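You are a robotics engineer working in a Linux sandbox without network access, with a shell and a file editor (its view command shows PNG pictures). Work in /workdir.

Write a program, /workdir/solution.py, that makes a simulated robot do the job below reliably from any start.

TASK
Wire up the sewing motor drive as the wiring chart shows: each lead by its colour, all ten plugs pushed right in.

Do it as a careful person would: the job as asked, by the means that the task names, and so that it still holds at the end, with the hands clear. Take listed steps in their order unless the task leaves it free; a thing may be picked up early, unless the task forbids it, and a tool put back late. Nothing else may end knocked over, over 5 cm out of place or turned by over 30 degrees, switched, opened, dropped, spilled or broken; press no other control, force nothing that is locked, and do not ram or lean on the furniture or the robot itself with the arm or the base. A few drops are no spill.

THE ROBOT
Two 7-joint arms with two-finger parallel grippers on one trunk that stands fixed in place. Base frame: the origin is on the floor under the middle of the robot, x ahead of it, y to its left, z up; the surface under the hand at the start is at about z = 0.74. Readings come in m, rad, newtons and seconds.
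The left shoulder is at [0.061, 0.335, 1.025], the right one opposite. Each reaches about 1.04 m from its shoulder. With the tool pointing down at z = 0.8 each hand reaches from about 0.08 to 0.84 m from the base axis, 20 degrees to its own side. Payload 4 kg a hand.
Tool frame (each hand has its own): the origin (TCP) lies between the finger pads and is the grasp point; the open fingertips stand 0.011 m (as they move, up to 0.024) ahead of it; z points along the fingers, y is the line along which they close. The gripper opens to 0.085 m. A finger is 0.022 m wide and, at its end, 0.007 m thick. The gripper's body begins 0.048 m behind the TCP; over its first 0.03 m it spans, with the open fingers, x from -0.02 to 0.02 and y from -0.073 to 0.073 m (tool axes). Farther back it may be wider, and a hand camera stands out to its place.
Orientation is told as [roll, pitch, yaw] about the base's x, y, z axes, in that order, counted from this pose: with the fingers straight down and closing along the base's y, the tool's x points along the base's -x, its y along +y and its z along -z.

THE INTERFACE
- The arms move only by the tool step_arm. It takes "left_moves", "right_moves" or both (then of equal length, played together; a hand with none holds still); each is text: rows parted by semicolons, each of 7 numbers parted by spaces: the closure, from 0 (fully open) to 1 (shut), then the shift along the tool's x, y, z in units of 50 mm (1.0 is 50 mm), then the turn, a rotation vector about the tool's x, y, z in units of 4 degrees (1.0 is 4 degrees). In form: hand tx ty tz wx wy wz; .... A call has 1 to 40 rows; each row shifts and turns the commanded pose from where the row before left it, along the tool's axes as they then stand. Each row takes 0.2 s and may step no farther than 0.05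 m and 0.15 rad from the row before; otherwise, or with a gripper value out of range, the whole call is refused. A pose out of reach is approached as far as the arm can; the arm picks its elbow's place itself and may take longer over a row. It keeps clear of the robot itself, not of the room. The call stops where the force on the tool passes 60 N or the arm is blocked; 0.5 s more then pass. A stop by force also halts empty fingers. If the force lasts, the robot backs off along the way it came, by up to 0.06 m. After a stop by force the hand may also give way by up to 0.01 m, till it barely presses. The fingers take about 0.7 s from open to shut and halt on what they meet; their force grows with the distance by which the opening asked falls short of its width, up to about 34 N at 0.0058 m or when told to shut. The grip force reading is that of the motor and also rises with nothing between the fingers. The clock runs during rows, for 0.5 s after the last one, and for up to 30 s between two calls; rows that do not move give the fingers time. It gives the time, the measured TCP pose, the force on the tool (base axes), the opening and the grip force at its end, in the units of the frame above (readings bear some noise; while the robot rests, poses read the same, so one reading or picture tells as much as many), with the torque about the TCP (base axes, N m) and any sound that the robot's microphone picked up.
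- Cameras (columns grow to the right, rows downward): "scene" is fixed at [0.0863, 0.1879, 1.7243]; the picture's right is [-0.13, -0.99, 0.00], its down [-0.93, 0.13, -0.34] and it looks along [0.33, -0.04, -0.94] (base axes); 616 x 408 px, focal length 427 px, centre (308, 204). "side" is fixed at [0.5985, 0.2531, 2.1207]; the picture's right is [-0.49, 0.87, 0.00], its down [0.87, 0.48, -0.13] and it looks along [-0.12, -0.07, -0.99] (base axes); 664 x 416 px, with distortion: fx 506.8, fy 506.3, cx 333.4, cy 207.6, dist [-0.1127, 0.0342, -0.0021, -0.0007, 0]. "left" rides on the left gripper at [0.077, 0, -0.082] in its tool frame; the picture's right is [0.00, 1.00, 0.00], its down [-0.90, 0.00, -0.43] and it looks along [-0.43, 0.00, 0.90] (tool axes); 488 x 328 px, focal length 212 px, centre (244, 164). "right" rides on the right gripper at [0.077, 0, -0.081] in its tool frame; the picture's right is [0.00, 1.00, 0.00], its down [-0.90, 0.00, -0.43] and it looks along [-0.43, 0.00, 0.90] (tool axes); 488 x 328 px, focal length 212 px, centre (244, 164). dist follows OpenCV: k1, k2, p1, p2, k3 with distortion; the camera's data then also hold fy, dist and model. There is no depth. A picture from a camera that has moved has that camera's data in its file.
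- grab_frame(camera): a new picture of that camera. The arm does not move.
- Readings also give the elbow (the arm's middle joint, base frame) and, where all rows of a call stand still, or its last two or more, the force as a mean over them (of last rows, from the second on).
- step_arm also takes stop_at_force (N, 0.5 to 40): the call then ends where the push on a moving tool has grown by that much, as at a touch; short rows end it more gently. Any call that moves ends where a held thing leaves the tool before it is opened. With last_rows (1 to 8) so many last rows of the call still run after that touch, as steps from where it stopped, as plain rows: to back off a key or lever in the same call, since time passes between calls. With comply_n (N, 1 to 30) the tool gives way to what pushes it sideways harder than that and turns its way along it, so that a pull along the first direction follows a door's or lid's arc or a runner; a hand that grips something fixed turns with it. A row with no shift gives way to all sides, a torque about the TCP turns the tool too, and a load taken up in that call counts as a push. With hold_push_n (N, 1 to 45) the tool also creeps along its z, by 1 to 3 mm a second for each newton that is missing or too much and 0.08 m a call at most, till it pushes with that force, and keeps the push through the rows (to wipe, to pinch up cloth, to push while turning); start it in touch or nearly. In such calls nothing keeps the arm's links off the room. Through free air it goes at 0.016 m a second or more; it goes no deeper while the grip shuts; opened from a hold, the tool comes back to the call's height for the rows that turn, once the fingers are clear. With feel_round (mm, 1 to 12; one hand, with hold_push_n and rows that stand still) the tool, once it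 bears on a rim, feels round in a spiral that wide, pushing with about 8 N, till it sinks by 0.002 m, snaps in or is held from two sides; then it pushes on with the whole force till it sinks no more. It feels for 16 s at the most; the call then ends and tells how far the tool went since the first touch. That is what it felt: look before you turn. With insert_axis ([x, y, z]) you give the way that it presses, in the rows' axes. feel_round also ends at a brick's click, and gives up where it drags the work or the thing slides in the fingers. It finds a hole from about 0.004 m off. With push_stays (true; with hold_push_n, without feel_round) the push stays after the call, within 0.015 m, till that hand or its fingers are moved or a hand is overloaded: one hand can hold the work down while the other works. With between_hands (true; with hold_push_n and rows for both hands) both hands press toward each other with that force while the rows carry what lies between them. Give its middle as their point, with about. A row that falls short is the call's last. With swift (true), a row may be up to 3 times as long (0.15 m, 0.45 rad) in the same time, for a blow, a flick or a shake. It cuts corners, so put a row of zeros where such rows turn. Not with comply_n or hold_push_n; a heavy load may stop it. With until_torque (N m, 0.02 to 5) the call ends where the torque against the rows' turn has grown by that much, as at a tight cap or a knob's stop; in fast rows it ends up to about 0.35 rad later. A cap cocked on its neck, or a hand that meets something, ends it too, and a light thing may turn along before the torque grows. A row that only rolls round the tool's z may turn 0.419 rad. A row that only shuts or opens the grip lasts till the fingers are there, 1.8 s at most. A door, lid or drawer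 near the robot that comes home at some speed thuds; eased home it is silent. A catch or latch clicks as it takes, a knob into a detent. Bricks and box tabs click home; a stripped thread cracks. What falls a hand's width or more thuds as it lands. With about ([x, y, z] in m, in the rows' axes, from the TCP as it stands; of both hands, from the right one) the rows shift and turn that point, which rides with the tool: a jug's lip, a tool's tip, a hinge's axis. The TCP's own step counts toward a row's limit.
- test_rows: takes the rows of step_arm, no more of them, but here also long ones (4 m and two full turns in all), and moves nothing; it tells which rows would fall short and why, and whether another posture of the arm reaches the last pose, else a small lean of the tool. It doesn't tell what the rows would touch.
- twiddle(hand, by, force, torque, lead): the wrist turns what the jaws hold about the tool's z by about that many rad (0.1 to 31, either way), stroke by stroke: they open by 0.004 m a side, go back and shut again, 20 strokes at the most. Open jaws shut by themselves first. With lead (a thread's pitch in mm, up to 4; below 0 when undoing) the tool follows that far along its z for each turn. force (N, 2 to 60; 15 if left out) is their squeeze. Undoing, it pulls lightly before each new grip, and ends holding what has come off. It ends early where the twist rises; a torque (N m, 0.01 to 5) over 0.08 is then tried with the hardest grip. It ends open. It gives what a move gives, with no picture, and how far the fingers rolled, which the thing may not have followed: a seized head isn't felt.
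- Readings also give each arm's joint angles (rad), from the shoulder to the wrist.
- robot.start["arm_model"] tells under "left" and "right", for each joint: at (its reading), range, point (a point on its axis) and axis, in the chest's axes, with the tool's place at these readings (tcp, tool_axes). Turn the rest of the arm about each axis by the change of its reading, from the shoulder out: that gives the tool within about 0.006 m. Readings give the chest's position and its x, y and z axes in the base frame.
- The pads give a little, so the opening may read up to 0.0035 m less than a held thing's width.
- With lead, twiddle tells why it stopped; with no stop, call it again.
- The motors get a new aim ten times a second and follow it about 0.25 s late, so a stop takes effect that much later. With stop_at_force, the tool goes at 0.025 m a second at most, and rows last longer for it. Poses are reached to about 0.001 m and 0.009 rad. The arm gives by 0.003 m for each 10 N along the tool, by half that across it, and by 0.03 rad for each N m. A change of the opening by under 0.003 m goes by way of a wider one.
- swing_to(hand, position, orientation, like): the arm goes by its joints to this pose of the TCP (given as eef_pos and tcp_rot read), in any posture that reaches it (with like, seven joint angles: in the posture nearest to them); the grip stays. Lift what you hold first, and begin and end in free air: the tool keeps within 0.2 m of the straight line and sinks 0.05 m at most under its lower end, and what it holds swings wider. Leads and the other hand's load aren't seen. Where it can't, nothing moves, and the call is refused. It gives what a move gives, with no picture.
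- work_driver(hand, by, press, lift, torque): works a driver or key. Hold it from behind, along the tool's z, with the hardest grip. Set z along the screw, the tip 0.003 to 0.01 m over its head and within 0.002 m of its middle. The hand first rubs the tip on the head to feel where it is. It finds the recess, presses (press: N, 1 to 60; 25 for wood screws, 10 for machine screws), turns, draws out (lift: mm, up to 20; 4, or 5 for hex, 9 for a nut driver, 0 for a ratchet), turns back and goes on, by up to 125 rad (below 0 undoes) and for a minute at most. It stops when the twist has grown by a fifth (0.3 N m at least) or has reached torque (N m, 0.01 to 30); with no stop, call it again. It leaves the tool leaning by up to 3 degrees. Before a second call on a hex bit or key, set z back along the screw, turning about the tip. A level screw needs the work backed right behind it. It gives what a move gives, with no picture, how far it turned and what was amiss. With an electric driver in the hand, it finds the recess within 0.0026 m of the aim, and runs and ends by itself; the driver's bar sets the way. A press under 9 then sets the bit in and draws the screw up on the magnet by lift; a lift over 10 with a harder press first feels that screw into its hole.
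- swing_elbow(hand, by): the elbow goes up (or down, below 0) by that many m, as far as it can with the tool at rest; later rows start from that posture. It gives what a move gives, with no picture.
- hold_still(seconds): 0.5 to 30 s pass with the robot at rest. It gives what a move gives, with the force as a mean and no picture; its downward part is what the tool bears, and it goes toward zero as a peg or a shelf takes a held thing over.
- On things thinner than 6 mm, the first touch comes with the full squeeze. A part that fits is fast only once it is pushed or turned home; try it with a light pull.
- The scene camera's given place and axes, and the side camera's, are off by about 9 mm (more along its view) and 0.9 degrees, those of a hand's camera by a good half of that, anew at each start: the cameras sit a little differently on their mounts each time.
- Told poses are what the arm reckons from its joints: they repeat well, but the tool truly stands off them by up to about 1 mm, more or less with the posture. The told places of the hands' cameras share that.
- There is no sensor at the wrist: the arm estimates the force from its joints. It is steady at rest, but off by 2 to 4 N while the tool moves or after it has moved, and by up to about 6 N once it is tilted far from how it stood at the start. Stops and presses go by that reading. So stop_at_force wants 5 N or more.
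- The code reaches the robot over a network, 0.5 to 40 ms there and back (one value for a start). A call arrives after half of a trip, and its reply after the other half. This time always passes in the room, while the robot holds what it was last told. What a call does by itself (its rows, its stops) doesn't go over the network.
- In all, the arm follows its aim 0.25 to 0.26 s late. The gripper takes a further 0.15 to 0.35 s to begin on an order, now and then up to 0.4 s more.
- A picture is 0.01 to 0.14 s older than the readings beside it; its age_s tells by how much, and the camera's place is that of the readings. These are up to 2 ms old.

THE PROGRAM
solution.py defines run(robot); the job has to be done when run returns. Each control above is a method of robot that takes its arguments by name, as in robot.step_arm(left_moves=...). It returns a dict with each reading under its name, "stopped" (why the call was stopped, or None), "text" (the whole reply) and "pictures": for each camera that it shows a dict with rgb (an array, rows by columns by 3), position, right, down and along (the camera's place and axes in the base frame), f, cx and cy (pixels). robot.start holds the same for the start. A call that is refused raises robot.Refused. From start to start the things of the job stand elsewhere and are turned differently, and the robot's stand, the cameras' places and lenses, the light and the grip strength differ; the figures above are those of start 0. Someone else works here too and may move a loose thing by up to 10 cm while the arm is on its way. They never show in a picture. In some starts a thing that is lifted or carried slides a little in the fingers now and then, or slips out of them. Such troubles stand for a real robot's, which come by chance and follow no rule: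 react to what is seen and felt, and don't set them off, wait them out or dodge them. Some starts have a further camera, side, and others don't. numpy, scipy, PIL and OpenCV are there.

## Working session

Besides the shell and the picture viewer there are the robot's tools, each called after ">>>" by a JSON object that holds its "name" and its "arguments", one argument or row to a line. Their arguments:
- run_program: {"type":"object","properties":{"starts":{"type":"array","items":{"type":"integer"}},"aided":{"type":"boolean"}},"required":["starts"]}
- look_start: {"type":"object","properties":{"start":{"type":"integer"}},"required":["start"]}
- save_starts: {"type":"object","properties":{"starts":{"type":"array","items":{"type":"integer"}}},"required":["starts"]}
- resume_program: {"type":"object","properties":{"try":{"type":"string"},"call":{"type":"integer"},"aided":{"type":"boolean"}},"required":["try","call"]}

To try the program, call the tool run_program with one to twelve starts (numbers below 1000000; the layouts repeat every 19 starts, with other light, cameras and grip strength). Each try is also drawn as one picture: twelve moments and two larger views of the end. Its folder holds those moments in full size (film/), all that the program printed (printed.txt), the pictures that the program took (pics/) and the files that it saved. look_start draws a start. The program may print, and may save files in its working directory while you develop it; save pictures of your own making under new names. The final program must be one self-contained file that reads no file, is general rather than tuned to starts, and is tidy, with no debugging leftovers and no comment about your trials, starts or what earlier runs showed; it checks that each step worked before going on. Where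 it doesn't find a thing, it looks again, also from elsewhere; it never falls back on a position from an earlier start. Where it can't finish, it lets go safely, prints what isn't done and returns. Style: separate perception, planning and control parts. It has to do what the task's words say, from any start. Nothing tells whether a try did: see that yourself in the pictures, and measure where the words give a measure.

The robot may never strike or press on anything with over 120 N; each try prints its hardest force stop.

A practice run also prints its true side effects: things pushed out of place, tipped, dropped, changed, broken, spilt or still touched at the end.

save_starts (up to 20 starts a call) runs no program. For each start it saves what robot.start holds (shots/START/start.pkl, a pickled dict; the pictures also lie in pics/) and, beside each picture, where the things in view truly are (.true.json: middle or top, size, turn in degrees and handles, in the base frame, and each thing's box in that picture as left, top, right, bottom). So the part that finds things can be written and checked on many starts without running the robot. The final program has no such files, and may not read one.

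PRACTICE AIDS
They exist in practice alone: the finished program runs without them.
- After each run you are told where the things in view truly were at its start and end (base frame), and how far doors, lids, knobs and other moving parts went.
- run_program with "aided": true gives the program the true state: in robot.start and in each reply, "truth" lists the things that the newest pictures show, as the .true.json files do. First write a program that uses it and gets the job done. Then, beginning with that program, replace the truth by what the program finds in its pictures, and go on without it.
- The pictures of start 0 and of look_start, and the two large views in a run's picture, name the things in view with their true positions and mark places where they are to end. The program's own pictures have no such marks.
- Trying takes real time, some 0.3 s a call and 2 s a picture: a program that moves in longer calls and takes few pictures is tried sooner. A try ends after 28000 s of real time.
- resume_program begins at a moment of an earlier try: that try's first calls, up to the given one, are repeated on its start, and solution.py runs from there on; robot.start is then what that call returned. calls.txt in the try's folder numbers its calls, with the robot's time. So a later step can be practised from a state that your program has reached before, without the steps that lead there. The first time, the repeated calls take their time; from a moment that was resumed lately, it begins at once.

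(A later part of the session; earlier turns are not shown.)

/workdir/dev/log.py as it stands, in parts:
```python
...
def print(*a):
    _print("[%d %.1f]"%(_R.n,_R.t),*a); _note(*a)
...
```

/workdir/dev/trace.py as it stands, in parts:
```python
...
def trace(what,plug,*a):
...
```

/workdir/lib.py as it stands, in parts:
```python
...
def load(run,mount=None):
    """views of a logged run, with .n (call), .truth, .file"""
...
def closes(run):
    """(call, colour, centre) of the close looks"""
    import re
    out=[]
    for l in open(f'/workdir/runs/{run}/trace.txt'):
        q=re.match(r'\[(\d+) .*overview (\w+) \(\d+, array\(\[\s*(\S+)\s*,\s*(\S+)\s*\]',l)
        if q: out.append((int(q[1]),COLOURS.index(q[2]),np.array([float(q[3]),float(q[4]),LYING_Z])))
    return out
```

>>> {"name": "run_program", "arguments": {
  "starts": [0,1,2,3,4,6,7,9],
  "aided": true
}}

```text
start 0: the program ran to its end; ended at 551 s after 378 calls; force stops 0; side effects: none; picture: runs/010_start0/film.png
truly, at the start (base frame, m): black lead middle [0.417, 0.062, 0.744]; black plug middle [0.402, 0.247, 0.746], turned -2.0 degrees; black plug middle [0.454, -0.121, 0.746], turned -166.0 degrees; yellow lead middle [0.338, 0.076, 0.742]; yellow plug middle [0.358, 0.261, 0.746], turned 178.0 degrees; yellow plug middle [0.317, -0.11, 0.746], turned 180.0 degrees; blue lead middle [0.442, 0.172, 0.742]; blue plug middle [0.429, 0.358, 0.746], turned -173.0 degrees; blue plug middle [0.444, -0.013, 0.746], turned -162.0 degrees; red lead middle [0.333, 0.253, 0.742]; red plug middle [0.378, 0.434, 0.746], turned 171.0 degrees; red plug middle [0.288, 0.072, 0.746], turned 172.0 degrees; green lead middle [0.393, 0.171, 0.742]; green plug middle [0.391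, 0.36, 0.746], turned -175.0 degrees; green plug middle [0.394, -0.018, 0.746], turned -172.0 degrees; case lid middle [0.5, -0.305, 0.776], turned -180.0 degrees
truly, at the end (base frame, m): black lead middle [0.398, 0.315, 0.762]; black plug middle [0.492, 0.393, 0.782], turned 94.0 degrees; black plug middle [0.492, 0.24, 0.782], turned 91.0 degrees; yellow lead middle [0.402, 0.106, 0.764]; yellow plug middle [0.492, 0.2, 0.782], turned 176.0 degrees; yellow plug middle [0.492, 0.013, 0.782], turned 86.0 degrees; blue lead middle [0.399, 0.232, 0.759]; blue plug middle [0.492, 0.313, 0.782], turned -139.0 degrees; blue plug middle [0.492, 0.16, 0.782], turned 68.0 degrees; red lead middle [0.402, 0.03, 0.762]; red plug middle [0.492, 0.12, 0.782], turned 94.0 degrees; red plug middle [0.492, -0.059, 0.782], turned 50.0 degrees; green lead middle [0.403, -0.015, 0.762]; green plug middle [0.494, 0.08, 0.782], turned 91.0 degrees; green plug middle [0.494, -0.107, 0.782], turned 71.0 degrees; grey darning wool middle [0.348, -0.488, 0.761], turned -90.0 degrees
[378 551.0] filled 10

start 1: the program ran to its end; ended at 540 s after 377 calls; force stops 0; side effects: none; picture: runs/010_start1/film.png
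truly, at the start (base frame, m): black lead middle [0.454, -0.047, 0.743]; black plug middle [0.457, 0.139, 0.747], turned 166.0 degrees; black plug middle [0.449, -0.234, 0.746], turned -4.0 degrees; yellow lead middle [0.395, -0.012, 0.742]; yellow plug middle [0.397, 0.174, 0.746], turned -176.0 degrees; yellow plug middle [0.392, -0.199, 0.746], turned -175.0 degrees; blue lead middle [0.491, 0.017, 0.742]; blue plug middle [0.496, 0.204, 0.746], turned -174.0 degrees; blue plug middle [0.486, -0.169, 0.746], turned -175.0 degrees; red lead middle [0.328, 0.009, 0.742]; red plug middle [0.337, 0.195, 0.746], turned -177.0 degrees; red plug middle [0.319, -0.178, 0.746], turned -177.0 degrees; green lead middle [0.477, 0.156, 0.742]; green plug middle [0.508, 0.342, 0.746], turned 178.0 degrees; green plug middle [0.424, -0.024, 0.746], turned 170.0 degrees
truly, at the end (base frame, m): black lead middle [0.449, 0.221, 0.763]; black plug middle [0.542, 0.293, 0.782], turned -91.0 degrees; black plug middle [0.542, 0.14, 0.782], turned -92.0 degrees; yellow lead middle [0.453, 0.007, 0.762]; yellow plug middle [0.542, 0.1, 0.782], turned 112.0 degrees; yellow plug middle [0.542, -0.087, 0.782], turned 85.0 degrees; blue lead middle [0.463, 0.109, 0.758]; blue plug middle [0.542, 0.213, 0.782], turned -94.0 degrees; blue plug middle [0.542, 0.06, 0.782], turned 89.0 degrees; red lead middle [0.451, -0.069, 0.765]; red plug middle [0.542, 0.02, 0.782], turned 89.0 degrees; red plug middle [0.542, -0.159, 0.782], turned 84.0 degrees; green lead middle [0.484, -0.076, 0.767]; green plug middle [0.544, -0.02, 0.782], turned -99.0 degrees; green plug middle [0.544, -0.207, 0.782], turned -91.0 degrees; red button tube middle [0.332, -0.55, 0.762], turned -90.0 degrees
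[377 539.9] filled 10

start 2: the program ran to its end; ended at 587 s after 395 calls; force stops 0; side effects: none; picture: runs/010_start2/film.png
truly, at the start (base frame, m): black lead middle [0.439, -0.005, 0.742]; black plug middle [0.424, 0.179, 0.746], turned 179.0 degrees; black plug middle [0.471, -0.188, 0.746], turned -169.0 degrees; yellow lead middle [0.359, -0.067, 0.742]; yellow plug middle [0.351, 0.12, 0.746], turned -173.0 degrees; yellow plug middle [0.367, -0.253, 0.746], turned -172.0 degrees; blue lead middle [0.447, 0.081, 0.743]; blue plug middle [0.446, 0.267, 0.746], turned 2.0 degrees; blue plug middle [0.468, -0.103, 0.747], turned -179.0 degrees; red lead middle [0.311, 0.035, 0.742]; red plug middle [0.332, 0.221, 0.746], turned 179.0 degrees; red plug middle [0.29, -0.151, 0.746], turned 179.0 degrees; green lead middle [0.399, -0.037, 0.742]; green plug middle [0.385, 0.152, 0.746], turned -171.0 degrees; green plug middle [0.413, -0.225, 0.746], turned -169.0 degrees; case lid middle [0.5, -0.405, 0.776], turned -180.0 degrees
truly, at the end (base frame, m): black lead middle [0.401, 0.208, 0.766]; black plug middle [0.492, 0.293, 0.782], turned -85.0 degrees; black plug middle [0.492, 0.14, 0.782], turned -91.0 degrees; yellow lead middle [0.403, 0.006, 0.764]; yellow plug middle [0.492, 0.1, 0.782], turned -55.0 degrees; yellow plug middle [0.492, -0.087, 0.782], turned 87.0 degrees; blue lead middle [0.405, 0.157, 0.762]; blue plug middle [0.492, 0.213, 0.782], turned 91.0 degrees; blue plug middle [0.492, 0.06, 0.782], turned 86.0 degrees; red lead middle [0.401, -0.069, 0.765]; red plug middle [0.492, 0.02, 0.782], turned 92.0 degrees; red plug middle [0.492, -0.159, 0.782], turned 75.0 degrees; green lead middle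 [0.402, -0.119, 0.763]; green plug middle [0.494, -0.02, 0.782], turned 89.0 degrees; green plug middle [0.494, -0.207, 0.782], turned 90.0 degrees; red button tube middle [0.282, -0.55, 0.762], turned -90.0 degrees
[148 229.1] The grip failed: 2.4 mm wide, 8.0 mm off.
[395 587.0] filled 10

start 3: the program ran to its end; ended at 807 s after 530 calls; force stops 0; side effects: none; picture: runs/010_start3/film.png
truly, at the start (base frame, m): black lead middle [0.457, -0.032, 0.742]; black plug middle [0.46, 0.154, 0.746], turned -176.0 degrees; black plug middle [0.454, -0.219, 0.746], turned -174.0 degrees; yellow lead middle [0.393, -0.058, 0.742]; yellow plug middle [0.401, 0.128, 0.746], turned 178.0 degrees; yellow plug middle [0.389, -0.245, 0.746], turned -174.0 degrees; blue lead middle [0.514, 0.099, 0.742]; blue plug middle [0.508, 0.286, 0.746], turned -173.0 degrees; blue plug middle [0.521, -0.088, 0.746], turned -172.0 degrees; red lead middle [0.385, 0.156, 0.742]; red plug middle [0.403, 0.342, 0.746], turned -180.0 degrees; red plug middle [0.369, -0.03, 0.746], turned -180.0 degrees; green lead middle [0.443, 0.089, 0.742]; green plug middle [0.455, 0.277, 0.746], turned -179.0 degrees; green plug middle [0.432, -0.1, 0.746], turned -177.0 degrees; case lid middle [0.55, -0.405, 0.776], turned -180.0 degrees
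truly, at the end (base frame, m): black lead middle [0.419, 0.186, 0.756]; black plug middle [0.542, 0.293, 0.782], turned 91.0 degrees; black plug middle [0.383, 0.147, 0.748], turned -170.0 degrees; yellow lead middle [0.453, 0.006, 0.764]; yellow plug middle [0.541, 0.1, 0.783], turned 58.0 degrees; yellow plug middle [0.542, -0.087, 0.782], turned 89.0 degrees; blue lead middle [0.451, 0.146, 0.762]; blue plug middle [0.542, 0.213, 0.782], turned -94.0 degrees; blue plug middle [0.542, 0.06, 0.782], turned 86.0 degrees; red lead middle [0.451, -0.07, 0.762]; red plug middle [0.542, 0.02, 0.782], turned 90.0 degrees; red plug middle [0.542, -0.159, 0.782], turned 89.0 degrees; green lead middle [0.454, -0.115, 0.762]; green plug middle [0.544, -0.02, 0.782], turned 88.0 degrees; green plug middle [0.544, -0.207, 0.782], turned -89.0 degrees; red button tube middle [0.332, -0.55, 0.762], turned -90.0 degrees
[530 806.6] filled 9

start 4: the program ran to its end; ended at 941 s after 589 calls; force stops 0; side effects: none; picture: runs/010_start4/film.png
truly, at the start (base frame, m): black lead middle [0.558, -0.04, 0.742]; black plug middle [0.565, 0.147, 0.746], turned -178.0 degrees; black plug middle [0.548, -0.226, 0.746], turned -176.0 degrees; yellow lead middle [0.489, -0.081, 0.745]; yellow plug middle [0.62, 0.031, 0.747], turned 103.0 degrees; yellow plug middle [0.441, -0.251, 0.747], turned 1.0 degrees; blue lead middle [0.606, 0.02, 0.742]; blue plug middle [0.603, 0.207, 0.746], turned -174.0 degrees; blue plug middle [0.609, -0.167, 0.746], turned -172.0 degrees; red lead middle [0.551, 0.133, 0.743]; red plug middle [0.59, 0.312, 0.746], turned -23.0 degrees; red plug middle [0.592, -0.037, 0.747], turned -156.0 degrees; green lead middle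 [0.53, 0.048, 0.744]; green plug middle [0.51, 0.234, 0.746], turned 11.0 degrees; green plug middle [0.505, -0.137, 0.746], turned 165.0 degrees; brown darning wool middle [0.432, -0.4, 0.761], turned -90.0 degrees
truly, at the end (base frame, m): black lead middle [0.549, 0.197, 0.762]; black plug middle [0.642, 0.293, 0.782], turned -101.0 degrees; black plug middle [0.525, 0.196, 0.75], turned -115.0 degrees; yellow lead middle [0.568, 0.028, 0.761]; yellow plug middle [0.642, 0.1, 0.782], turned 91.0 degrees; yellow plug middle [0.642, -0.087, 0.782], turned 89.0 degrees; blue lead middle [0.534, 0.114, 0.755]; blue plug middle [0.641, 0.213, 0.781], turned 167.0 degrees; blue plug middle [0.602, 0.022, 0.748], turned 118.0 degrees; red lead middle [0.56, -0.042, 0.755]; red plug middle [0.585, 0.085, 0.75], turned -52.0 degrees; red plug middle [0.642, -0.159, 0.782], turned -88.0 degrees; green lead middle [0.548, 0.017, 0.746]; green plug middle [0.474, 0.187, 0.747], turned 44.0 degrees; green plug middle [0.554, -0.166, 0.747], turned 165.0 degrees; red button tube middle [0.432, -0.55, 0.762], turned -90.0 degrees
[589 940.5] filled 5

start 6: the program ran to its end; ended at 888 s after 568 calls; force stops 0; side effects: none; picture: runs/010_start6/film.png
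truly, at the start (base frame, m): black lead middle [0.417, -0.005, 0.743]; black plug middle [0.363, 0.173, 0.747], turned -171.0 degrees; black plug middle [0.443, -0.189, 0.746], turned 3.0 degrees; yellow lead middle [0.352, 0.022, 0.742]; yellow plug middle [0.347, 0.209, 0.746], turned -174.0 degrees; yellow plug middle [0.355, -0.164, 0.746], turned -171.0 degrees; blue lead middle [0.471, 0.134, 0.742]; blue plug middle [0.465, 0.321, 0.746], turned -173.0 degrees; blue plug middle [0.478, -0.052, 0.746], turned -172.0 degrees; red lead middle [0.293, 0.175, 0.742]; red plug middle [0.318, 0.36, 0.746], turned 178.0 degrees; red plug middle [0.268, -0.01, 0.746], turned 178.0 degrees; green lead middle [0.398, 0.073, 0.742]; green plug middle [0.408, 0.261, 0.746], turned -177.0 degrees; green plug middle [0.387, -0.115, 0.746], turned -177.0 degrees; case lid middle [0.5, -0.405, 0.776], turned -180.0 degrees
truly, at the end (base frame, m): black lead middle [0.378, 0.061, 0.743]; black plug middle [0.351, 0.245, 0.746], turned 3.0 degrees; black plug middle [0.434, -0.116, 0.747], turned 24.0 degrees; yellow lead middle [0.354, 0.022, 0.742]; yellow plug middle [0.345, 0.208, 0.746], turned -164.0 degrees; yellow plug middle [0.36, -0.165, 0.747], turned -176.0 degrees; blue lead middle [0.367, 0.2, 0.758]; blue plug middle [0.492, 0.213, 0.783], turned 87.0 degrees; blue plug middle [0.375, 0.069, 0.747], turned 43.0 degrees; red lead middle [0.293, 0.175, 0.742]; red plug middle [0.318, 0.36, 0.747], turned -178.0 degrees; red plug middle [0.268, -0.01, 0.747], turned -179.0 degrees; green lead middle [0.359, -0.11, 0.744]; green plug middle [0.399, 0.073, 0.747], turned -10.0 degrees; green plug middle [0.361, -0.295, 0.747], turned -168.0 degrees; red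 button tube middle [0.282, -0.55, 0.762], turned -90.0 degrees
[240 383.4] The grip failed: 21.3 mm wide, 221.0 mm off.
[251 399.9] The grip failed: 14.8 mm wide, 223.1 mm off.
[262 412.7] The grip failed: 20.8 mm wide, 137.2 mm off.
[273 428.6] The grip failed: 15.1 mm wide, 244.8 mm off.
[284 440.8] The grip failed: 21.3 mm wide, 142.1 mm off.
[295 454.9] The grip failed: 14.8 mm wide, 254.2 mm off.
[306 471.6] The grip failed: 14.8 mm wide, 4.3 mm off.
[317 485.1] The grip failed: 21.3 mm wide, 141.2 mm off.
[328 500.0] The grip failed: 14.8 mm wide, 7.4 mm off.
[339 516.8] The grip failed: 15.6 mm wide, 4.0 mm off.
[350 531.1] The grip failed: 14.3 mm wide, 149.1 mm off.
[568 888.1] filled 1

start 7: the program ran to its end; ended at 714 s after 492 calls; force stops 0; side effects: none; picture: runs/010_start7/film.png
truly, at the start (base frame, m): black lead middle [0.537, -0.037, 0.742]; black plug middle [0.528, 0.15, 0.746], turned -178.0 degrees; black plug middle [0.55, -0.223, 0.746], turned -169.0 degrees; yellow lead middle [0.432, -0.001, 0.742]; yellow plug middle [0.436, 0.186, 0.746], turned -177.0 degrees; yellow plug middle [0.427, -0.188, 0.746], turned -176.0 degrees; blue lead middle [0.548, 0.069, 0.742]; blue plug middle [0.529, 0.255, 0.746], turned -168.0 degrees; blue plug middle [0.567, -0.117, 0.746], turned -165.0 degrees; red lead middle [0.373, 0.094, 0.742]; red plug middle [0.375, 0.28, 0.746], turned -175.0 degrees; red plug middle [0.373, -0.093, 0.746], turned -175.0 degrees; green lead middle [0.478, 0.101, 0.742]; green plug middle [0.467, 0.29, 0.746], turned -172.0 degrees; green plug middle [0.489, -0.087, 0.746], turned -170.0 degrees; brown darning wool middle [0.382, -0.4, 0.761], turned -90.0 degrees
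truly, at the end (base frame, m): black lead middle [0.5, 0.224, 0.761]; black plug middle [0.592, 0.293, 0.782], turned 105.0 degrees; black plug middle [0.592, 0.14, 0.783], turned 92.0 degrees; yellow lead middle [0.503, 0.007, 0.764]; yellow plug middle [0.592, 0.1, 0.782], turned -116.0 degrees; yellow plug middle [0.592, -0.087, 0.782], turned 87.0 degrees; blue lead middle [0.512, 0.164, 0.763]; blue plug middle [0.592, 0.213, 0.782], turned 94.0 degrees; blue plug middle [0.592, 0.06, 0.782], turned 89.0 degrees; red lead middle [0.501, -0.07, 0.764]; red plug middle [0.592, 0.02, 0.782], turned 94.0 degrees; red plug middle [0.592, -0.159, 0.782], turned -84.0 degrees; green lead middle [0.504, -0.114, 0.761]; green plug middle [0.594, -0.02, 0.782], turned 97.0 degrees; green plug middle [0.594, -0.207, 0.782], turned -87.0 degrees; red button tube middle [0.382, -0.55, 0.762], turned -90.0 degrees
[27 42.1] The grip failed: 21.2 mm wide, 4.3 mm off.
[68 108.3] The grip failed: 24.8 mm wide, 6.1 mm off.
[492 713.6] filled 10

start 9: the program ran to its end; ended at 488 s after 336 calls; force stops 0; side effects: none; picture: runs/010_start9/film.png
truly, at the start (base frame, m): black lead middle [0.525, -0.068, 0.742]; black plug middle [0.528, 0.119, 0.746], turned -176.0 degrees; black plug middle [0.52, -0.255, 0.746], turned -177.0 degrees; yellow lead middle [0.372, -0.032, 0.742]; yellow plug middle [0.321, 0.147, 0.746], turned -159.0 degrees; yellow plug middle [0.424, -0.212, 0.746], turned -157.0 degrees; blue lead middle [0.49, -0.001, 0.744]; blue plug middle [0.489, 0.183, 0.746], turned 3.0 degrees; blue plug middle [0.433, -0.17, 0.747], turned 128.0 degrees; red lead middle [0.382, 0.181, 0.742]; red plug middle [0.392, 0.368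, 0.746], turned -177.0 degrees; red plug middle [0.373, -0.005, 0.746], turned -177.0 degrees; green lead middle [0.472, 0.068, 0.742]; green plug middle [0.46, 0.257, 0.746], turned -172.0 degrees; green plug middle [0.482, -0.12, 0.746], turned -11.0 degrees; brown darning wool middle [0.332, -0.4, 0.761], turned -90.0 degrees
truly, at the end (base frame, m): black lead middle [0.513, -0.07, 0.742]; black plug middle [0.529, 0.115, 0.747], turned -157.0 degrees; black plug middle [0.46, -0.247, 0.747], turned 168.0 degrees; yellow lead middle [0.453, 0.007, 0.764]; yellow plug middle [0.542, 0.1, 0.782], turned 150.0 degrees; yellow plug middle [0.542, -0.087, 0.782], turned 87.0 degrees; blue lead middle [0.449, 0.138, 0.761]; blue plug middle [0.542, 0.213, 0.782], turned 93.0 degrees; blue plug middle [0.542, 0.06, 0.782], turned 91.0 degrees; red lead middle [0.451, -0.07, 0.764]; red plug middle [0.542, 0.02, 0.782], turned 102.0 degrees; red plug middle [0.542, -0.159, 0.782], turned -59.0 degrees; green lead middle [0.454, -0.115, 0.761]; green plug middle [0.544, -0.02, 0.782], turned 100.0 degrees; green plug middle [0.544, -0.207, 0.782], turned -85.0 degrees; red button tube middle [0.332, -0.55, 0.762], turned -90.0 degrees
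[42 64.9] The grip failed: 15.0 mm wide, 4.7 mm off.
[54 86.3] The grip failed: 0.0 mm wide, 3.0 mm off.
[80 124.2] The grip failed: 0.0 mm wide, 0.2 mm off.
[336 487.8] filled 8
```

```bash
cd /workdir; grep -v "gripped\|pushed\|seated\|pressed" runs/010_start6/trace.txt | cut -c1-150 | head -62 | sed 's/array//g; s/ gap[-0-9.]*//g; s/overview/ov/'; python3 - <<'EOF'
import pickle
L=pickle.load(open('runs/010_start6/log.pkl','rb'))
k=0
for n,name,a,e in L:
    if name=='step_arm' and ('out of reach' in e['text'] or (e['stopped'] and 'as much as was asked' not in e['stopped'])):
        print(n,e['left_eef_pos'],e['left_tcp_rot'],e['left_joint angles'],(e['stopped'] or '')[:100],[l[:200] for l in e['text'].split('\n') if 'out of reach' in l]); k+=1
        if k>3: break
EOF
```

```text
[17 30.3]   survey  0.20460096316176646 22
[22 36.8] ov blue (2, ([0.465, 0.323]), 90, 0.99)
[24 41.4]   close score 0.97 [1.3 0.3 0.5] None
[24 41.4]   shift r6.5 o24 yaw92 t0 l-20 cost0.35 out0.040 al0.272 -> r6.5 o24 yaw92 t0 l-20 cost0.35 out0.090 al0.282
[31 53.6]   down  0.0127 [ 0.0012 -0.0004  0.0002]
[37 64.1] ov blue (5, ([ 0.478, -0.035]), -76, 0.99)
[39 68.2]   close score 0.97 [ 2.2  0.5 -0.5] None
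[39 68.2]   shift r2.0 o15 yaw-55 t0 l0 cost1.46 out0.067 al0.088 -> r2.0 o15 yaw-55 t0 l0 cost1.46 out0.197 al0.058
[46 80.3]   down  0.0031 [0.0002 0.0001 0.0007]
[52 88.3] ov blue (2, ([0.412, 0.254]), 32, 0.94)
[54 92.1]   close score 0.97 [ 1.6  0.3 -1.5] r6.5 o21 yaw32 t8 l0 cost3.67 out0.098 al0.201
[54 92.1]   shift r6.5 o24 yaw32 t0 l0 cost0.08 out0.088 al0.207 -> r6.5 o24 yaw54 t0 l0 cost0.08 out0.088 al0.257
[61 103.8]   down  0.0127 [ 0.0003 -0.0006  0.0003]
[67 111.2] ov blue (5, ([ 0.438, -0.005]), -26, 0.97)
[69 113.2]   close score 0.94 [ 0.8  0.1 -0.5] r6.5 o21 yaw-27 t8 l0 cost1.47 out0.072 al-0.053
[77 123.9]   before w12.7 tip [-23.7   0.   24.9] ('true', ([-3.1,  0.8, 21.2]), 86)
[86 134.3] ov blue (2, ([0.411, 0.302]), 59, 0.94)
[88 136.9]   close score 0.97 [ 1.4 -0.3 -1.5] r6.5 o25 yaw57 t8 l0 cost0.00 out0.096 al0.249
[96 148.0]   before w12.7 tip [-24.7  -0.   22.9] ('true', ([-2. , -0.3, 17.5]), 82)
[100 152.0]   before w12.7 tip [-24.7  -0.   22.9] ('true', ([-1.2,  0.4, 18.3]), 83)
[101 158.1]   felt depth-pin -3.0 F [-1.0, -1.8, -0.8] False stopped in row 3 (left hand): it sank and bears again, or is
[105 163.3]   down  0.0127 [-0.0005  0.0002 -0.0003]
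[111 169.8] ov blue (2, ([0.378, 0.228]), 29, 0.93)
[113 173.4]   close score 0.96 [ 4.5  0.2 -5.5] r6.5 o25 yaw30 t8 l0 cost0.94 out0.132 al0.175
[121 183.5]   before w12.7 tip [-25.3   0.   23.3] ('true', ([ 0.1, -0.1, 14.6]), 80)
[125 188.6]   before w12.7 tip [-25.3   0.   23.3] ('true', ([ 0.2, -0.1, 14.8]), 80)
[126 201.6]   felt depth-pin -0.7 F [-1.0, -2.3, -1.0] False stopped in row 3 (left hand): it sank and bears again, or is
[130 206.6]   down  0.0127 [0.0002 0.0003 0.0003]
[136 213.7] ov blue (2, ([0.374, 0.23 ]), 36, 0.92)
[138 217.3]   close score 0.96 [ 4.2  0.1 -5.5] r6.5 o21 yaw36 t8 l0 cost0.63 out0.136 al0.177
[146 228.3]   before w12.7 tip [-25.1   0.   23. ] ('true', ([-0.4,  0.4, 13.7]), 82)
[150 233.7]   before w12.7 tip [-25.1   0.   23. ] ('true', ([-0.8,  0.5, 13.6]), 83)
[151 238.7]   felt depth-pin -0.9 F [-1.1, -1.3, -0.6] False stopped in row 3 (left hand): it sank and bears again, or is
[155 243.8]   down  0.0127 [-0.     -0.0003 -0.0003]
[161 250.8] ov blue (2, ([0.368, 0.231]), 47, 0.91)
[163 254.5]   close score 0.95 [ 2.3  0.1 -2.5] r6.5 o25 yaw44 t8 l0 cost0.19 out0.140 al0.178
[171 265.6]   before w12.7 tip [-25.5  -0.   22.6] ('true', ([-1.7,  0.2, 17. ]), 76)
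[175 269.9]   before w12.7 tip [-25.5  -0.   22.6] ('true', ([-1.3,  0.4, 17.2]), 76)
[176 282.5]   felt depth-pin -3.2 F [-0.7, -1.4, -1.0] False stopped in row 3 (left hand): it sank and bears again, or is
[180 287.7]   down  0.0127 [-0.0001  0.      0.0005]
[186 294.6] ov blue (2, ([0.378, 0.226]), 30, 0.92)
[188 298.2]   close score 0.97 [ 3.8 -0.4 -4.5] r6.5 o25 yaw30 t8 l0 cost1.01 out0.131 al0.173
[188 298.2]   shift r6.5 o21 yaw30 t0 l0 cost0.37 out0.134 al0.171 -> r6.5 o21 yaw75 t0 l0 cost0.37 out0.164 al0.201
[195 310.9]   down  0.0125 [0.0001 0.0003 0.0003]
[201 319.1] ov blue (2, ([0.342, 0.262]), 62, 0.95)
[203 322.3]   close score 0.96 [ 1.9 -0.1 -0.5] r6.5 o25 yaw62 t8 l0 cost0.00 out0.166 al0.208
[211 333.1]   before w12.7 tip [-25.1  -0.   22.9] ('true', ([-2.2,  0.1, 20. ]), 90)
[220 343.2] ov black (1, ([0.362, 0.175]), 113, 0.74)
[222 347.3]   close score 0.88 [-2.7  0.  -0.5] r6.5 o25 yaw112 t8 l7 cost4.80 out0.141 al0.120
[222 347.3]   shift r6.5 o24 yaw-68 t0 l0 cost1.26 out0.139 al0.116 -> r6.5 o24 yaw-68 t0 l0 cost1.26 out0.159 al0.196
[229 362.2]   down  0.0125 [ 0.     -0.0005  0.0029]
[235 371.2] ov black (1, ([0.343, 0.257]), 110, 0.95)
[237 372.6]   close score 0.95 [ 1.7 -0.6 -0.5] r6.5 o21 yaw110 t8 l0 cost0.80 out0.161 al0.203
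[240 383.4] The grip failed: 21.3 mm wide, 221.0 mm off.
[246 389.6] ov black (1, ([0.342, 0.26 ]), 112, 0.87)
[248 391.0]   close score 0.87 [ 4.9 -0.4 -0.5] r6.5 o21 yaw112 t8 l0 cost2.26 out0.162 al0.206
[248 391.0]   shift r2.0 o15 yaw100 t0 l0 cost0.86 out0.133 al0.132 -> r2.0 o15 yaw100 t0 l0 cost0.86 out0.113 al0.212
[251 399.9] The grip failed: 14.8 mm wide, 223.1 mm off.
[257 406.2] ov black (1, ([0.343, 0.257]), 110, 0.97)
[259 409.3]   close score 0.95 [ 2.3  0.2 -0.5] r6.5 o21 yaw110 t8 l0 cost1.86 out0.162 al0.203
[259 409.3]   shift r6.5 o21 yaw110 t0 l0 cost1.38 out0.160 al0.199 -> r6.5 o21 yaw87 t0 l0 cost1.38 out0.110 al0.270
[262 412.7] The grip failed: 20.8 mm wide, 137.2 mm off.
101 [0.4856, 0.2126, 0.8044] [0.016, -0.054, -0.003] [-0.23, 0.787, -0.801, 1.881, 0.846, 0.801, 2.107] stopped in row 3 (left hand): it sank and bears again, or is held from two sides; the commanded pose []
126 [0.4872, 0.213, 0.8023] [-0.012, -0.061, 0.003] [-0.22, 0.763, -0.744, 1.894, 0.791, 0.735, 2.161] stopped in row 3 (left hand): it sank and bears again, or is held from two sides; the commanded pose []
151 [0.4863, 0.2129, 0.7996] [0.005, -0.101, -0.002] [-0.157, 0.724, -0.661, 1.937, 0.806, 0.66, 2.126] stopped in row 3 (left hand): it sank and bears again, or is held from two sides; the commanded pose []
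176 [0.4845, 0.2122, 0.8056] [0.017, -0.061, 0.011] [-0.192, 0.754, -0.738, 1.89, 0.798, 0.763, 2.126] stopped in row 3 (left hand): it sank and bears again, or is held from two sides; the commanded pose []
```

```bash
cd /workdir && python3 - <<'EOF'
import pickle,numpy as np
L=pickle.load(open('runs/010_start6/log.pkl','rb'))
for n,name,a,e in L:
    if name!='grab_frame' and (n in(2,4,6,16,18,19,21,23,25,38,40,) or 221<=n<=238):
        print(n,e['left_eef_pos'],np.degrees(e['left_tcp_rot']).round(),e['left_joint angles'],(e['stopped'] or '')[:100],[l[:250] for l in e['text'].split('\n') if ':' not in l[:40] or 'short' in l or 'reach' in l])
st=pickle.load(open('shots/0/start.pkl','rb')); print(st['arm_model']['left']['range'])
for r in (0,1,2,3,4,7,9):
    L=pickle.load(open(f'runs/010_start{r}/log.pkl','rb'))
    q=np.array([e['left_joint angles'] for n,name,a,e in L[1:] if name!='grab_frame']); print(r,q[0],q.min(0),q.max(0),sum('reach' in e['text'] for n,name,a,e in L))
EOF
```

```text
2 [0.4802, 0.0999, 1.0199] [-0.  0.  0.] [1.08, 0.545, 0.977, 1.419, 2.69, -1.412, -0.101]  []
4 [0.5061, 0.0709, 0.9905] [  0. -50.   0.] [1.826, 0.627, 1.379, 2.143, 2.557, -0.145, -0.182]  ["left joints allow a turn about the tool's z of: [3.665, 0.0]"]
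6 [0.4759, -0.1806, 0.8484] [  1. -25.  -0.] [1.508, 1.035, 0.974, 1.286, 2.567, -0.887, -0.648]  ["left joints allow a turn about the tool's z of: [4.014, -2.618]"]
16 [0.4759, 0.2844, 0.8497] [ -0. -24.   0.] [0.305, 0.38, 0.192, 2.321, 2.536, -0.024, 0.459]  ["left joints allow a turn about the tool's z of: [2.967, -4.363]"]
18 [0.4054, 0.2846, 0.9298] [ 0. -1. -0.] [0.663, 0.264, 0.658, 2.018, 2.941, -0.915, 0.106]  ["left joints allow a turn about the tool's z of: [2.967, -4.363]"]
19 [0.3581, 0.2108, 0.9702] [-0.  1.  0.] [0.909, 0.134, 0.606, 2.0, 3.049, -1.04, -0.265]  ["left joints allow a turn about the tool's z of: [3.316, -4.014]"]
21 [0.3577, -0.0782, 0.9702] [ 0. -0.  0.] [1.258, 0.553, 0.525, 1.414, 2.864, -1.25, -0.71]  ["left joints allow a turn about the tool's z of: [3.84, -2.967]"]
23 [0.4458, 0.3513, 0.8781] [-0.  0. 90.] [0.606, 0.532, 0.942, 1.981, 2.588, -0.906, -0.937]  ["left joints allow a turn about the tool's z of: [4.363, -2.793]"]
25 [0.4488, 0.3216, 0.8106] [-20.  -0.  92.] [0.346, 0.48, 0.4, 2.377, 1.363, -0.162, 0.126]  ["left joints allow a turn about the tool's z of: [2.967, -5.934]"]
38 [0.4446, -0.0514, 0.8795] [  0.   0. -70.] [0.314, 0.901, -0.935, 1.375, 0.731, 1.232, 3.056]  ["left joints allow a turn about the tool's z of: [0.175, -6.283]"]
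40 [0.4381, 0.1385, 0.8084] [ -0.   0. -55.] [-0.148, 0.867, -0.988, 1.878, 0.908, 0.934, 2.822]  ["left joints allow a turn about the tool's z of: [0.524, -6.283]"]
221 [0.3472, 0.2142, 0.8806] [  0.  -0. 113.] [0.056, 0.291, -0.396, 2.171, 0.173, 0.71, 0.6]  ["left joints allow a turn about the tool's z of: [3.84, -5.411]"]
223 [0.3652, 0.1659, 0.8128] [  0.   0. -68.] [0.695, 0.487, 0.271, 2.162, -0.251, 0.522, -2.19]  ["left joints allow a turn about the tool's z of: [6.283, -1.745]"]
224 [0.3661, 0.166, 0.7928] [  0.   0. -68.] [0.668, 0.538, 0.243, 2.176, -0.281, 0.457, -2.159]  ["left joints allow a turn about the tool's z of: [6.283, -1.745]"]
225 [0.3666, 0.1662, 0.7698] [  0.   0. -68.] [0.641, 0.599, 0.206, 2.187, -0.312, 0.384, -2.131]  ["left joints allow a turn about the tool's z of: [6.283, -1.745]"]
226 [0.3666, 0.1658, 0.7701] [  0.  -0. -68.] [0.639, 0.597, 0.206, 2.192, -0.318, 0.377, -2.133]  ["left joints allow a turn about the tool's z of: [6.283, -1.745]"]
227 [0.3667, 0.1662, 0.8195] [  0.  -0. -68.] [0.703, 0.469, 0.288, 2.159, -0.255, 0.539, -2.178]  ["left joints allow a turn about the tool's z of: [6.283, -1.745]"]
228 [0.3455, 0.2462, 0.7811] [ -0.   0. -68.] [0.426, 0.515, 0.187, 2.335, -0.293, 0.316, -1.939]  ["left joints allow a turn about the tool's z of: [6.283, -2.094]"]
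229 [0.346, 0.2455, 0.7699] [ -0.   0. -68.] [0.401, 0.55, 0.159, 2.342, -0.311, 0.271, -1.918]  ["left joints allow a turn about the tool's z of: [6.283, -2.094]"]
230 [0.3461, 0.2456, 0.7701] [ -0.   0. -68.] [0.405, 0.55, 0.161, 2.34, -0.311, 0.272, -1.918]  ["left joints allow a turn about the tool's z of: [6.283, -2.094]"]
231 [0.3465, 0.2462, 0.8777] [  0.   0. -68.] [0.572, 0.248, 0.351, 2.232, -0.136, 0.679, -2.072]  ["left joints allow a turn about the tool's z of: [6.283, -2.443]"]
232 [0.3816, 0.2112, 0.9699] [ 0. -0.  0.] [1.353, 0.33, 1.292, 1.962, -0.356, 1.11, -3.058]  ["left joints allow a turn about the tool's z of: [6.283, -0.873]"]
234 [0.3816, -0.0542, 0.9704] [-0. -0. -0.] [1.508, 1.279, 2.037, 1.452, -1.309, 2.047, -3.061]  ['left hand out of reach, approached as far as the arm can: row 7 (row 7: joint 6, 7 at its end (1 is at the shoulder); short by 0.026 m and 0.0 rad)', "left joints allow a turn about the tool's z of: [6.283, 0.0]"]
236 [0.3799, -0.0427, 0.967] [-1. -0.  2.] [1.513, 1.283, 2.042, 1.501, -1.293, 2.04, -3.061]  ['left hand out of reach, approached as far as the arm can: row 1 (row 1: joint 6, 7 at its end (1 is at the shoulder); short by 0.016 m and 0.105 rad)', "left joints allow a turn about the tool's z of: [6.283, 0.0]"]
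238 [0.3798, -0.0379, 0.967] [-1. -0.  3.] [1.513, 1.281, 2.046, 1.515, -1.286, 2.039, -3.061]  ['left hand out of reach, approached as far as the arm can: row 1 (row 1: joint 6, 7 at its end (1 is at the shoulder); short by 0.017 m and 0.122 rad)', "left joints allow a turn about the tool's z of: [6.283, 0.0]"]
[[-3.05433, 3.05433], [-2.19911, 2.19911], [-3.05433, 3.05433], [0.03491, 2.53073], [-3.05433, 3.05433], [-2.04204, 2.04204], [-3.05433, 3.05433]]
0 [ 1.086  0.546  0.986  1.421  2.683 -1.412 -0.099] [-0.346  0.079 -0.208  1.269  1.831 -1.412 -1.485] [1.693 1.038 1.656 2.492 3.072 0.133 1.906] 0
1 [ 1.077  0.541  0.963  1.419  2.698 -1.408 -0.112] [ 0.543  0.321  0.431  0.71   1.571 -1.663 -1.487] [ 1.689  1.328  1.777  2.271  2.841 -0.288  1.765] 0
2 [ 1.068  0.543  0.956  1.414  2.7   -1.414 -0.113] [ 0.367  0.131  0.23   0.742  1.943 -1.555 -1.541] [ 1.836  1.241  1.765  2.323  3.053 -0.026  1.459] 0
3 [ 1.07   0.538  0.955  1.419  2.704 -1.405 -0.119] [ 0.717  0.438  0.562  0.82   1.545 -1.689 -1.611] [ 1.738  1.279  1.794  2.286  2.704 -0.316  2.169] 0
4 [ 1.07   0.539  0.958  1.419  2.698 -1.408 -0.108] [ 0.494  0.539  0.387  0.709  1.792 -1.677 -1.552] [ 1.381  1.281  1.461  2.032  2.812 -0.309  1.841] 0
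7 [ 1.072  0.543  0.965  1.415  2.693 -1.414 -0.11 ] [ 0.607  0.534  0.606  0.733  1.843 -1.761 -1.407] [ 1.534  1.312  1.763  2.089  2.693 -0.288  1.777] 0
9 [ 1.066  0.539  0.953  1.419  2.7   -1.407 -0.112] [ 0.894  0.272  0.756  0.599  1.464 -1.754 -1.332] [ 1.843  1.47   2.044  2.506  2.7   -0.3    2.555] 0
```

```bash
cd /workdir && cat > sh.py <<'EOF'
# compact trace: one line per round
import sys,re
def rounds(run):
    out=[]
    for l in open(f'/workdir/runs/{run}/trace.txt'):
        m=re.match(r'\[(\d+) \S+\] +(\w+) *(.*)',l.strip()); n,w,r=m.groups()
        r=re.sub(r'array|[(),]','',r); r=re.sub(r'\[ +','[',re.sub(r' +',' ',r)).replace(' ]',']')
        if w=='overview': out.append(f'{n} {r}')
        elif not out: continue
        elif w=='close':
            q=re.match(r'score (\S+) (\[.*\]|None) (.*)',r); z=q[2].strip('[]').split()[-1]
            c=re.search(r'cost(\S+)',q[3]); out[-1]+=f' |z{z} c{c[1] if c else "-"}'
        elif w=='shift':
            g=re.findall(r'r(\S+) o\S+ yaw(\S+) t(\S+) l(\S+) gap(\S+) cost(\S+) out(\S+) al(\S+)',r)
            if len(g)==2: a,b=g; out[-1]+=f" |{'cable' if a[0]=='2.0' else 'plug'} l{a[3]} c{a[5]} {a[6]},{a[7]},{a[1]}>{b[6]},{b[7]},{b[1]}"
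            else: out[-1]+=' |shift '+('no rest' if g else 'no grip')
        elif w=='before': out[-1]+=' |'+r.split()[0]+' '+r.split("'true'")[-1]
        elif w in('pushed','felt','again'): out[-1]+=f" |{w} {r.split()[1]} {'SNAP' if 'True' in r else ''}"
        elif w in('lost','The','Trouble'): out[-1]+=f' |{w} {r[:46]}'
        elif w=='pressed': out.append('pressed '+r) if '-p' in sys.argv else None
    return out
if __name__=='__main__':
  for a in sys.argv[1:]:
    if a[0]=='-': continue
    run,_,rng=a.partition(':'); lo,hi=map(int,rng.split('-')) if rng else (0,9999)
    print(run)
    for l in rounds(run):
        if l.startswith('pressed') or lo<=int(l.split()[0])<=hi: print(' ',l)
EOF
python3 sh.py 010_start3:0-330 010_start4:100-420 010_start9:0-110
```

```text
010_start3
  22 blue 2 [0.507 0.289] 91 0.99 |z0.5 c- |plug l-14 c0.24 0.048,0.238,92>0.088,0.278,92
  37 blue 5 [0.518 -0.04] -76 0.99 |z-0.5 c- |plug l20 c0.35 0.037,-0.092,-78>0.188,-0.151,-123
  52 blue 2 [0.479 0.25] 87 0.98 |z-0.5 c0.00 |w12.7  [-1.8 -0.2 19.9] 90 |pushed 0.2 SNAP
  71 blue 5 [0.377 -0.08] -94 0.96 |z-0.5 c0.60 |w12.7  [-0.9 -0. 20.5] 90 |pushed 0.6 SNAP
  90 black 1 [0.461 0.157] 90 0.98 |z-0.5 c2.60 |cable l0 c0.56 0.094,0.073,97>0.184,0.183,120
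  105 black 1 [0.357 0.265] 115 0.95 |z-0.5 c0.00 |w12.7  [-1.3 -0.1 19.3] 86 |pushed 0.5 SNAP
  124 black 3 [0.442 -0.015] -76 0.97 |z-0.5 c2.86 |plug l0 c0.72 0.113,-0.068,-77>0.083,0.052,-54
  139 black 3 [0.469 0.089] -44 0.8 |z-1.5 c2.80 |plug l0 c0.78 0.084,0.037,-42>0.084,0.077,-42
  154 black 3 [0.48 0.108] -32 0.9 |z-2.5 c0.00 |w12.7  [-1.9 0.4 17.8] 82 |pushed -6.9  |w12.7  [-2.2 -0.2 17.6] 83 |felt -3.1 
  179 black 3 [0.462 0.116] 3 0.85 |z-4.5 c0.17 |w12.7  [-3.3 -0. 15.6] 67 |pushed -8.3  |w12.7  [-3.1 -0. 16.2] 68 |felt -5.4 
  204 black 3 [0.435 0.134] 27 0.82 |z-5.5 c2.74 |plug l0 c0.74 0.121,0.085,20>0.081,0.095,20
  219 black 3 [0.476 0.143] 28 0.86 |z-4.5 c0.00 |w12.7  [-4.2 -0.1 14.9] 65 |pushed -9.0  |w12.7  [-4.4 -0.3 15.1] 68 |felt -6.2 
  244 black 3 [0.435 0.134] 27 0.9 |z-5.5 c2.88 |plug l0 c0.63 0.120,0.085,22>0.090,0.095,22
  259 black 3 [0.463 0.137] 39 0.9 |z-4.5 c2.36 |w12.7  [-2.7 -0.4 17.1] 66 |pushed -9.0  |w12.7  [-2.1 -0.4 17.7] 67 |felt -5.8 
  284 black 3 [0.434 0.139] 38 0.9 |z-3.5 c3.75 |plug l0 c0.61 0.123,0.088,30>0.203,0.109,97
  299 black 3 [0.386 0.152] 116 0.64 |z-2.5 c7.16 |plug l0 c1.90 0.170,0.098,94>0.200,0.098,94
  314 green 10 [0.432 -0.096] -92 0.98 |z-0.5 c0.00 |w12.7  [-4.5 -0.1 20.3] 90 |pushed -0.2 SNAP
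010_start4
  109 blue 5 [0.519 -0.094] -78 0.99 |z-0.5 c1.58 |plug l0 c0.62 0.134,-0.134,-78>0.174,-0.034,-123
  124 blue 5 [0.474 -0.002] -82 0.97 |z-0.5 c0.00 |w12.8  [-4.2 0.6 20.6] 90 |pushed -0.0 SNAP
  143 red 9 [0.587 -0.038] -51 0.97 |z-0.5 c0.00 |w12.8  [-3.9 -0.3 19.8] 89 |pushed -8.1  |w12.8  [-3.5 0.5 20.1] 91 |felt -0.2 SNAP
  165 red 6 [0.544 0.132] 71 0.98 |z-0.5 c6.02 |plug l0 c1.15 0.110,0.072,72>0.180,-0.018,95
  180 red 6 [0.469 0.057] 111 0.97 |z-1.5 c- |cable l0 c0.74 0.170,-0.024,-55>0.190,-0.054,-78
  195 red 6 [0.455 0.055] 159 0.96 |z-4.5 c- |shift no rest
  201 red 6 [0.455 0.055] 160 0.84 |z-4.5 c- |shift no rest
  207 red 6 [0.455 0.053] 141 0.98 |z-4.5 c- |shift no rest
  213 red 6 [0.456 0.055] 159 0.96 |z-4.5 c- |shift no rest
  219 red 6 [0.455 0.055] 159 0.88 |z-4.5 c- |shift no rest
  225 red 6 [0.455 0.053] 142 0.98 |z-4.5 c- |cable l0 c0.61 0.166,-0.012,-50>0.156,-0.022,-118
  240 red 6 [0.501 0.066] 69 0.92 |z-4.5 c0.00 |w12.8  [-5.5 0.3 14.7] 68 |pushed -8.9  |w12.8  [-6. 0.2 15.3] 69 |felt -5.9 
  265 red 6 [0.548 0.038] -8 0.98 |z-4.5 c1.38 |w12.8  [-3.5 0.2 18.6] 68 |pushed -7.9  |w12.8  [-3.4 0.4 18.2] 69 |felt -4.9 
  290 red 6 [0.546 0.03] -1 0.74 |z-4.5 c2.16 |w12.8  [-8.3 -0.2 19.1] 67 |pushed -12.7  |w12.8  [-8.5 0.6 18.6] 67 |felt -9.9 
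  315 black 1 [0.574 0.146] 97 0.97 |z-0.5 c0.00 |w12.8  [-4.6 0.5 19.9] 90 |pushed -0.9 SNAP
  334 black 3 [0.583 -0.018] -77 0.97 |z-1.5 c0.00 |w12.8  [-3.8 0.3 17.6] 81 |pushed -4.7  |w12.8  [-3.6 0.7 17.7] 82 |felt -4.5 
  359 green 10 [0.541 -0.174] -89 0.91 |z-0.5 c1.37 |plug l8 c0.22 0.111,-0.231,-90>0.131,-0.251,-90
  374 black 3 [0.576 0.062] 57 0.6 |z-3.5 c0.10 |w12.8  [-5.6 -0.4 16.4] 67 |pushed -8.6  |w12.8  [-4.9 -0.1 15.8] 68 |felt -5.5 
  399 black 3 [0.529 0.136] 26 0.84 |z-4.5 c0.00 |w12.8  [-2.1 0.4 14.9] 66 |pushed -6.3  |w12.8  [-2.6 -0.1 15.4] 67 |felt -3.5 
010_start9
  22 black 3 [0.519 -0.258] -91 0.95 |z0.5 c- |plug l20 c0.35 0.038,-0.308,-91>0.098,-0.298,-114
  37 black 1 [0.529 0.115] 89 0.98 |z-0.5 c- |cable l-8 c3.61 0.038,-0.066,62>0.178,-0.016,62 |The grip failed: 15.0 mm wide 4.7 mm off.
  48 black 1 [0.528 0.114] 88 0.94 |z-0.5 c- |cable l8 c4.70 0.039,-0.117,-63>0.188,-0.227,-63 |The grip failed: 0.0 mm wide 3.0 mm off.
  60 black 1 [0.266 -0.023] 89 0.92 |lost 
  66 black 1 [0.529 0.116] 91 0.97 |lost 
  70 black 1 [0.529 0.115] 91 0.97 |lost 
  74 black 1 [0.267 0.126] -91 0.83 |z-0.5 c0.00 |The grip failed: 0.0 mm wide 0.2 mm off.
  86 black 1 [0.529 0.115] 92 0.92 |lost 
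  90 black 1 [0.529 0.115] 91 0.98 |lost 
  94 black 1 [0.529 0.115] 92 0.94 |lost 
  98 black 1 [0.529 0.116] 90 0.98 |lost 
  102 black 1 [0.529 0.116] 92 0.96 |lost 
  106 blue 2 [0.488 0.181] 98 0.98 |z-0.5 c1.62 |cable l-8 c0.84 0.061,0.099,104>0.121,0.108,104
```

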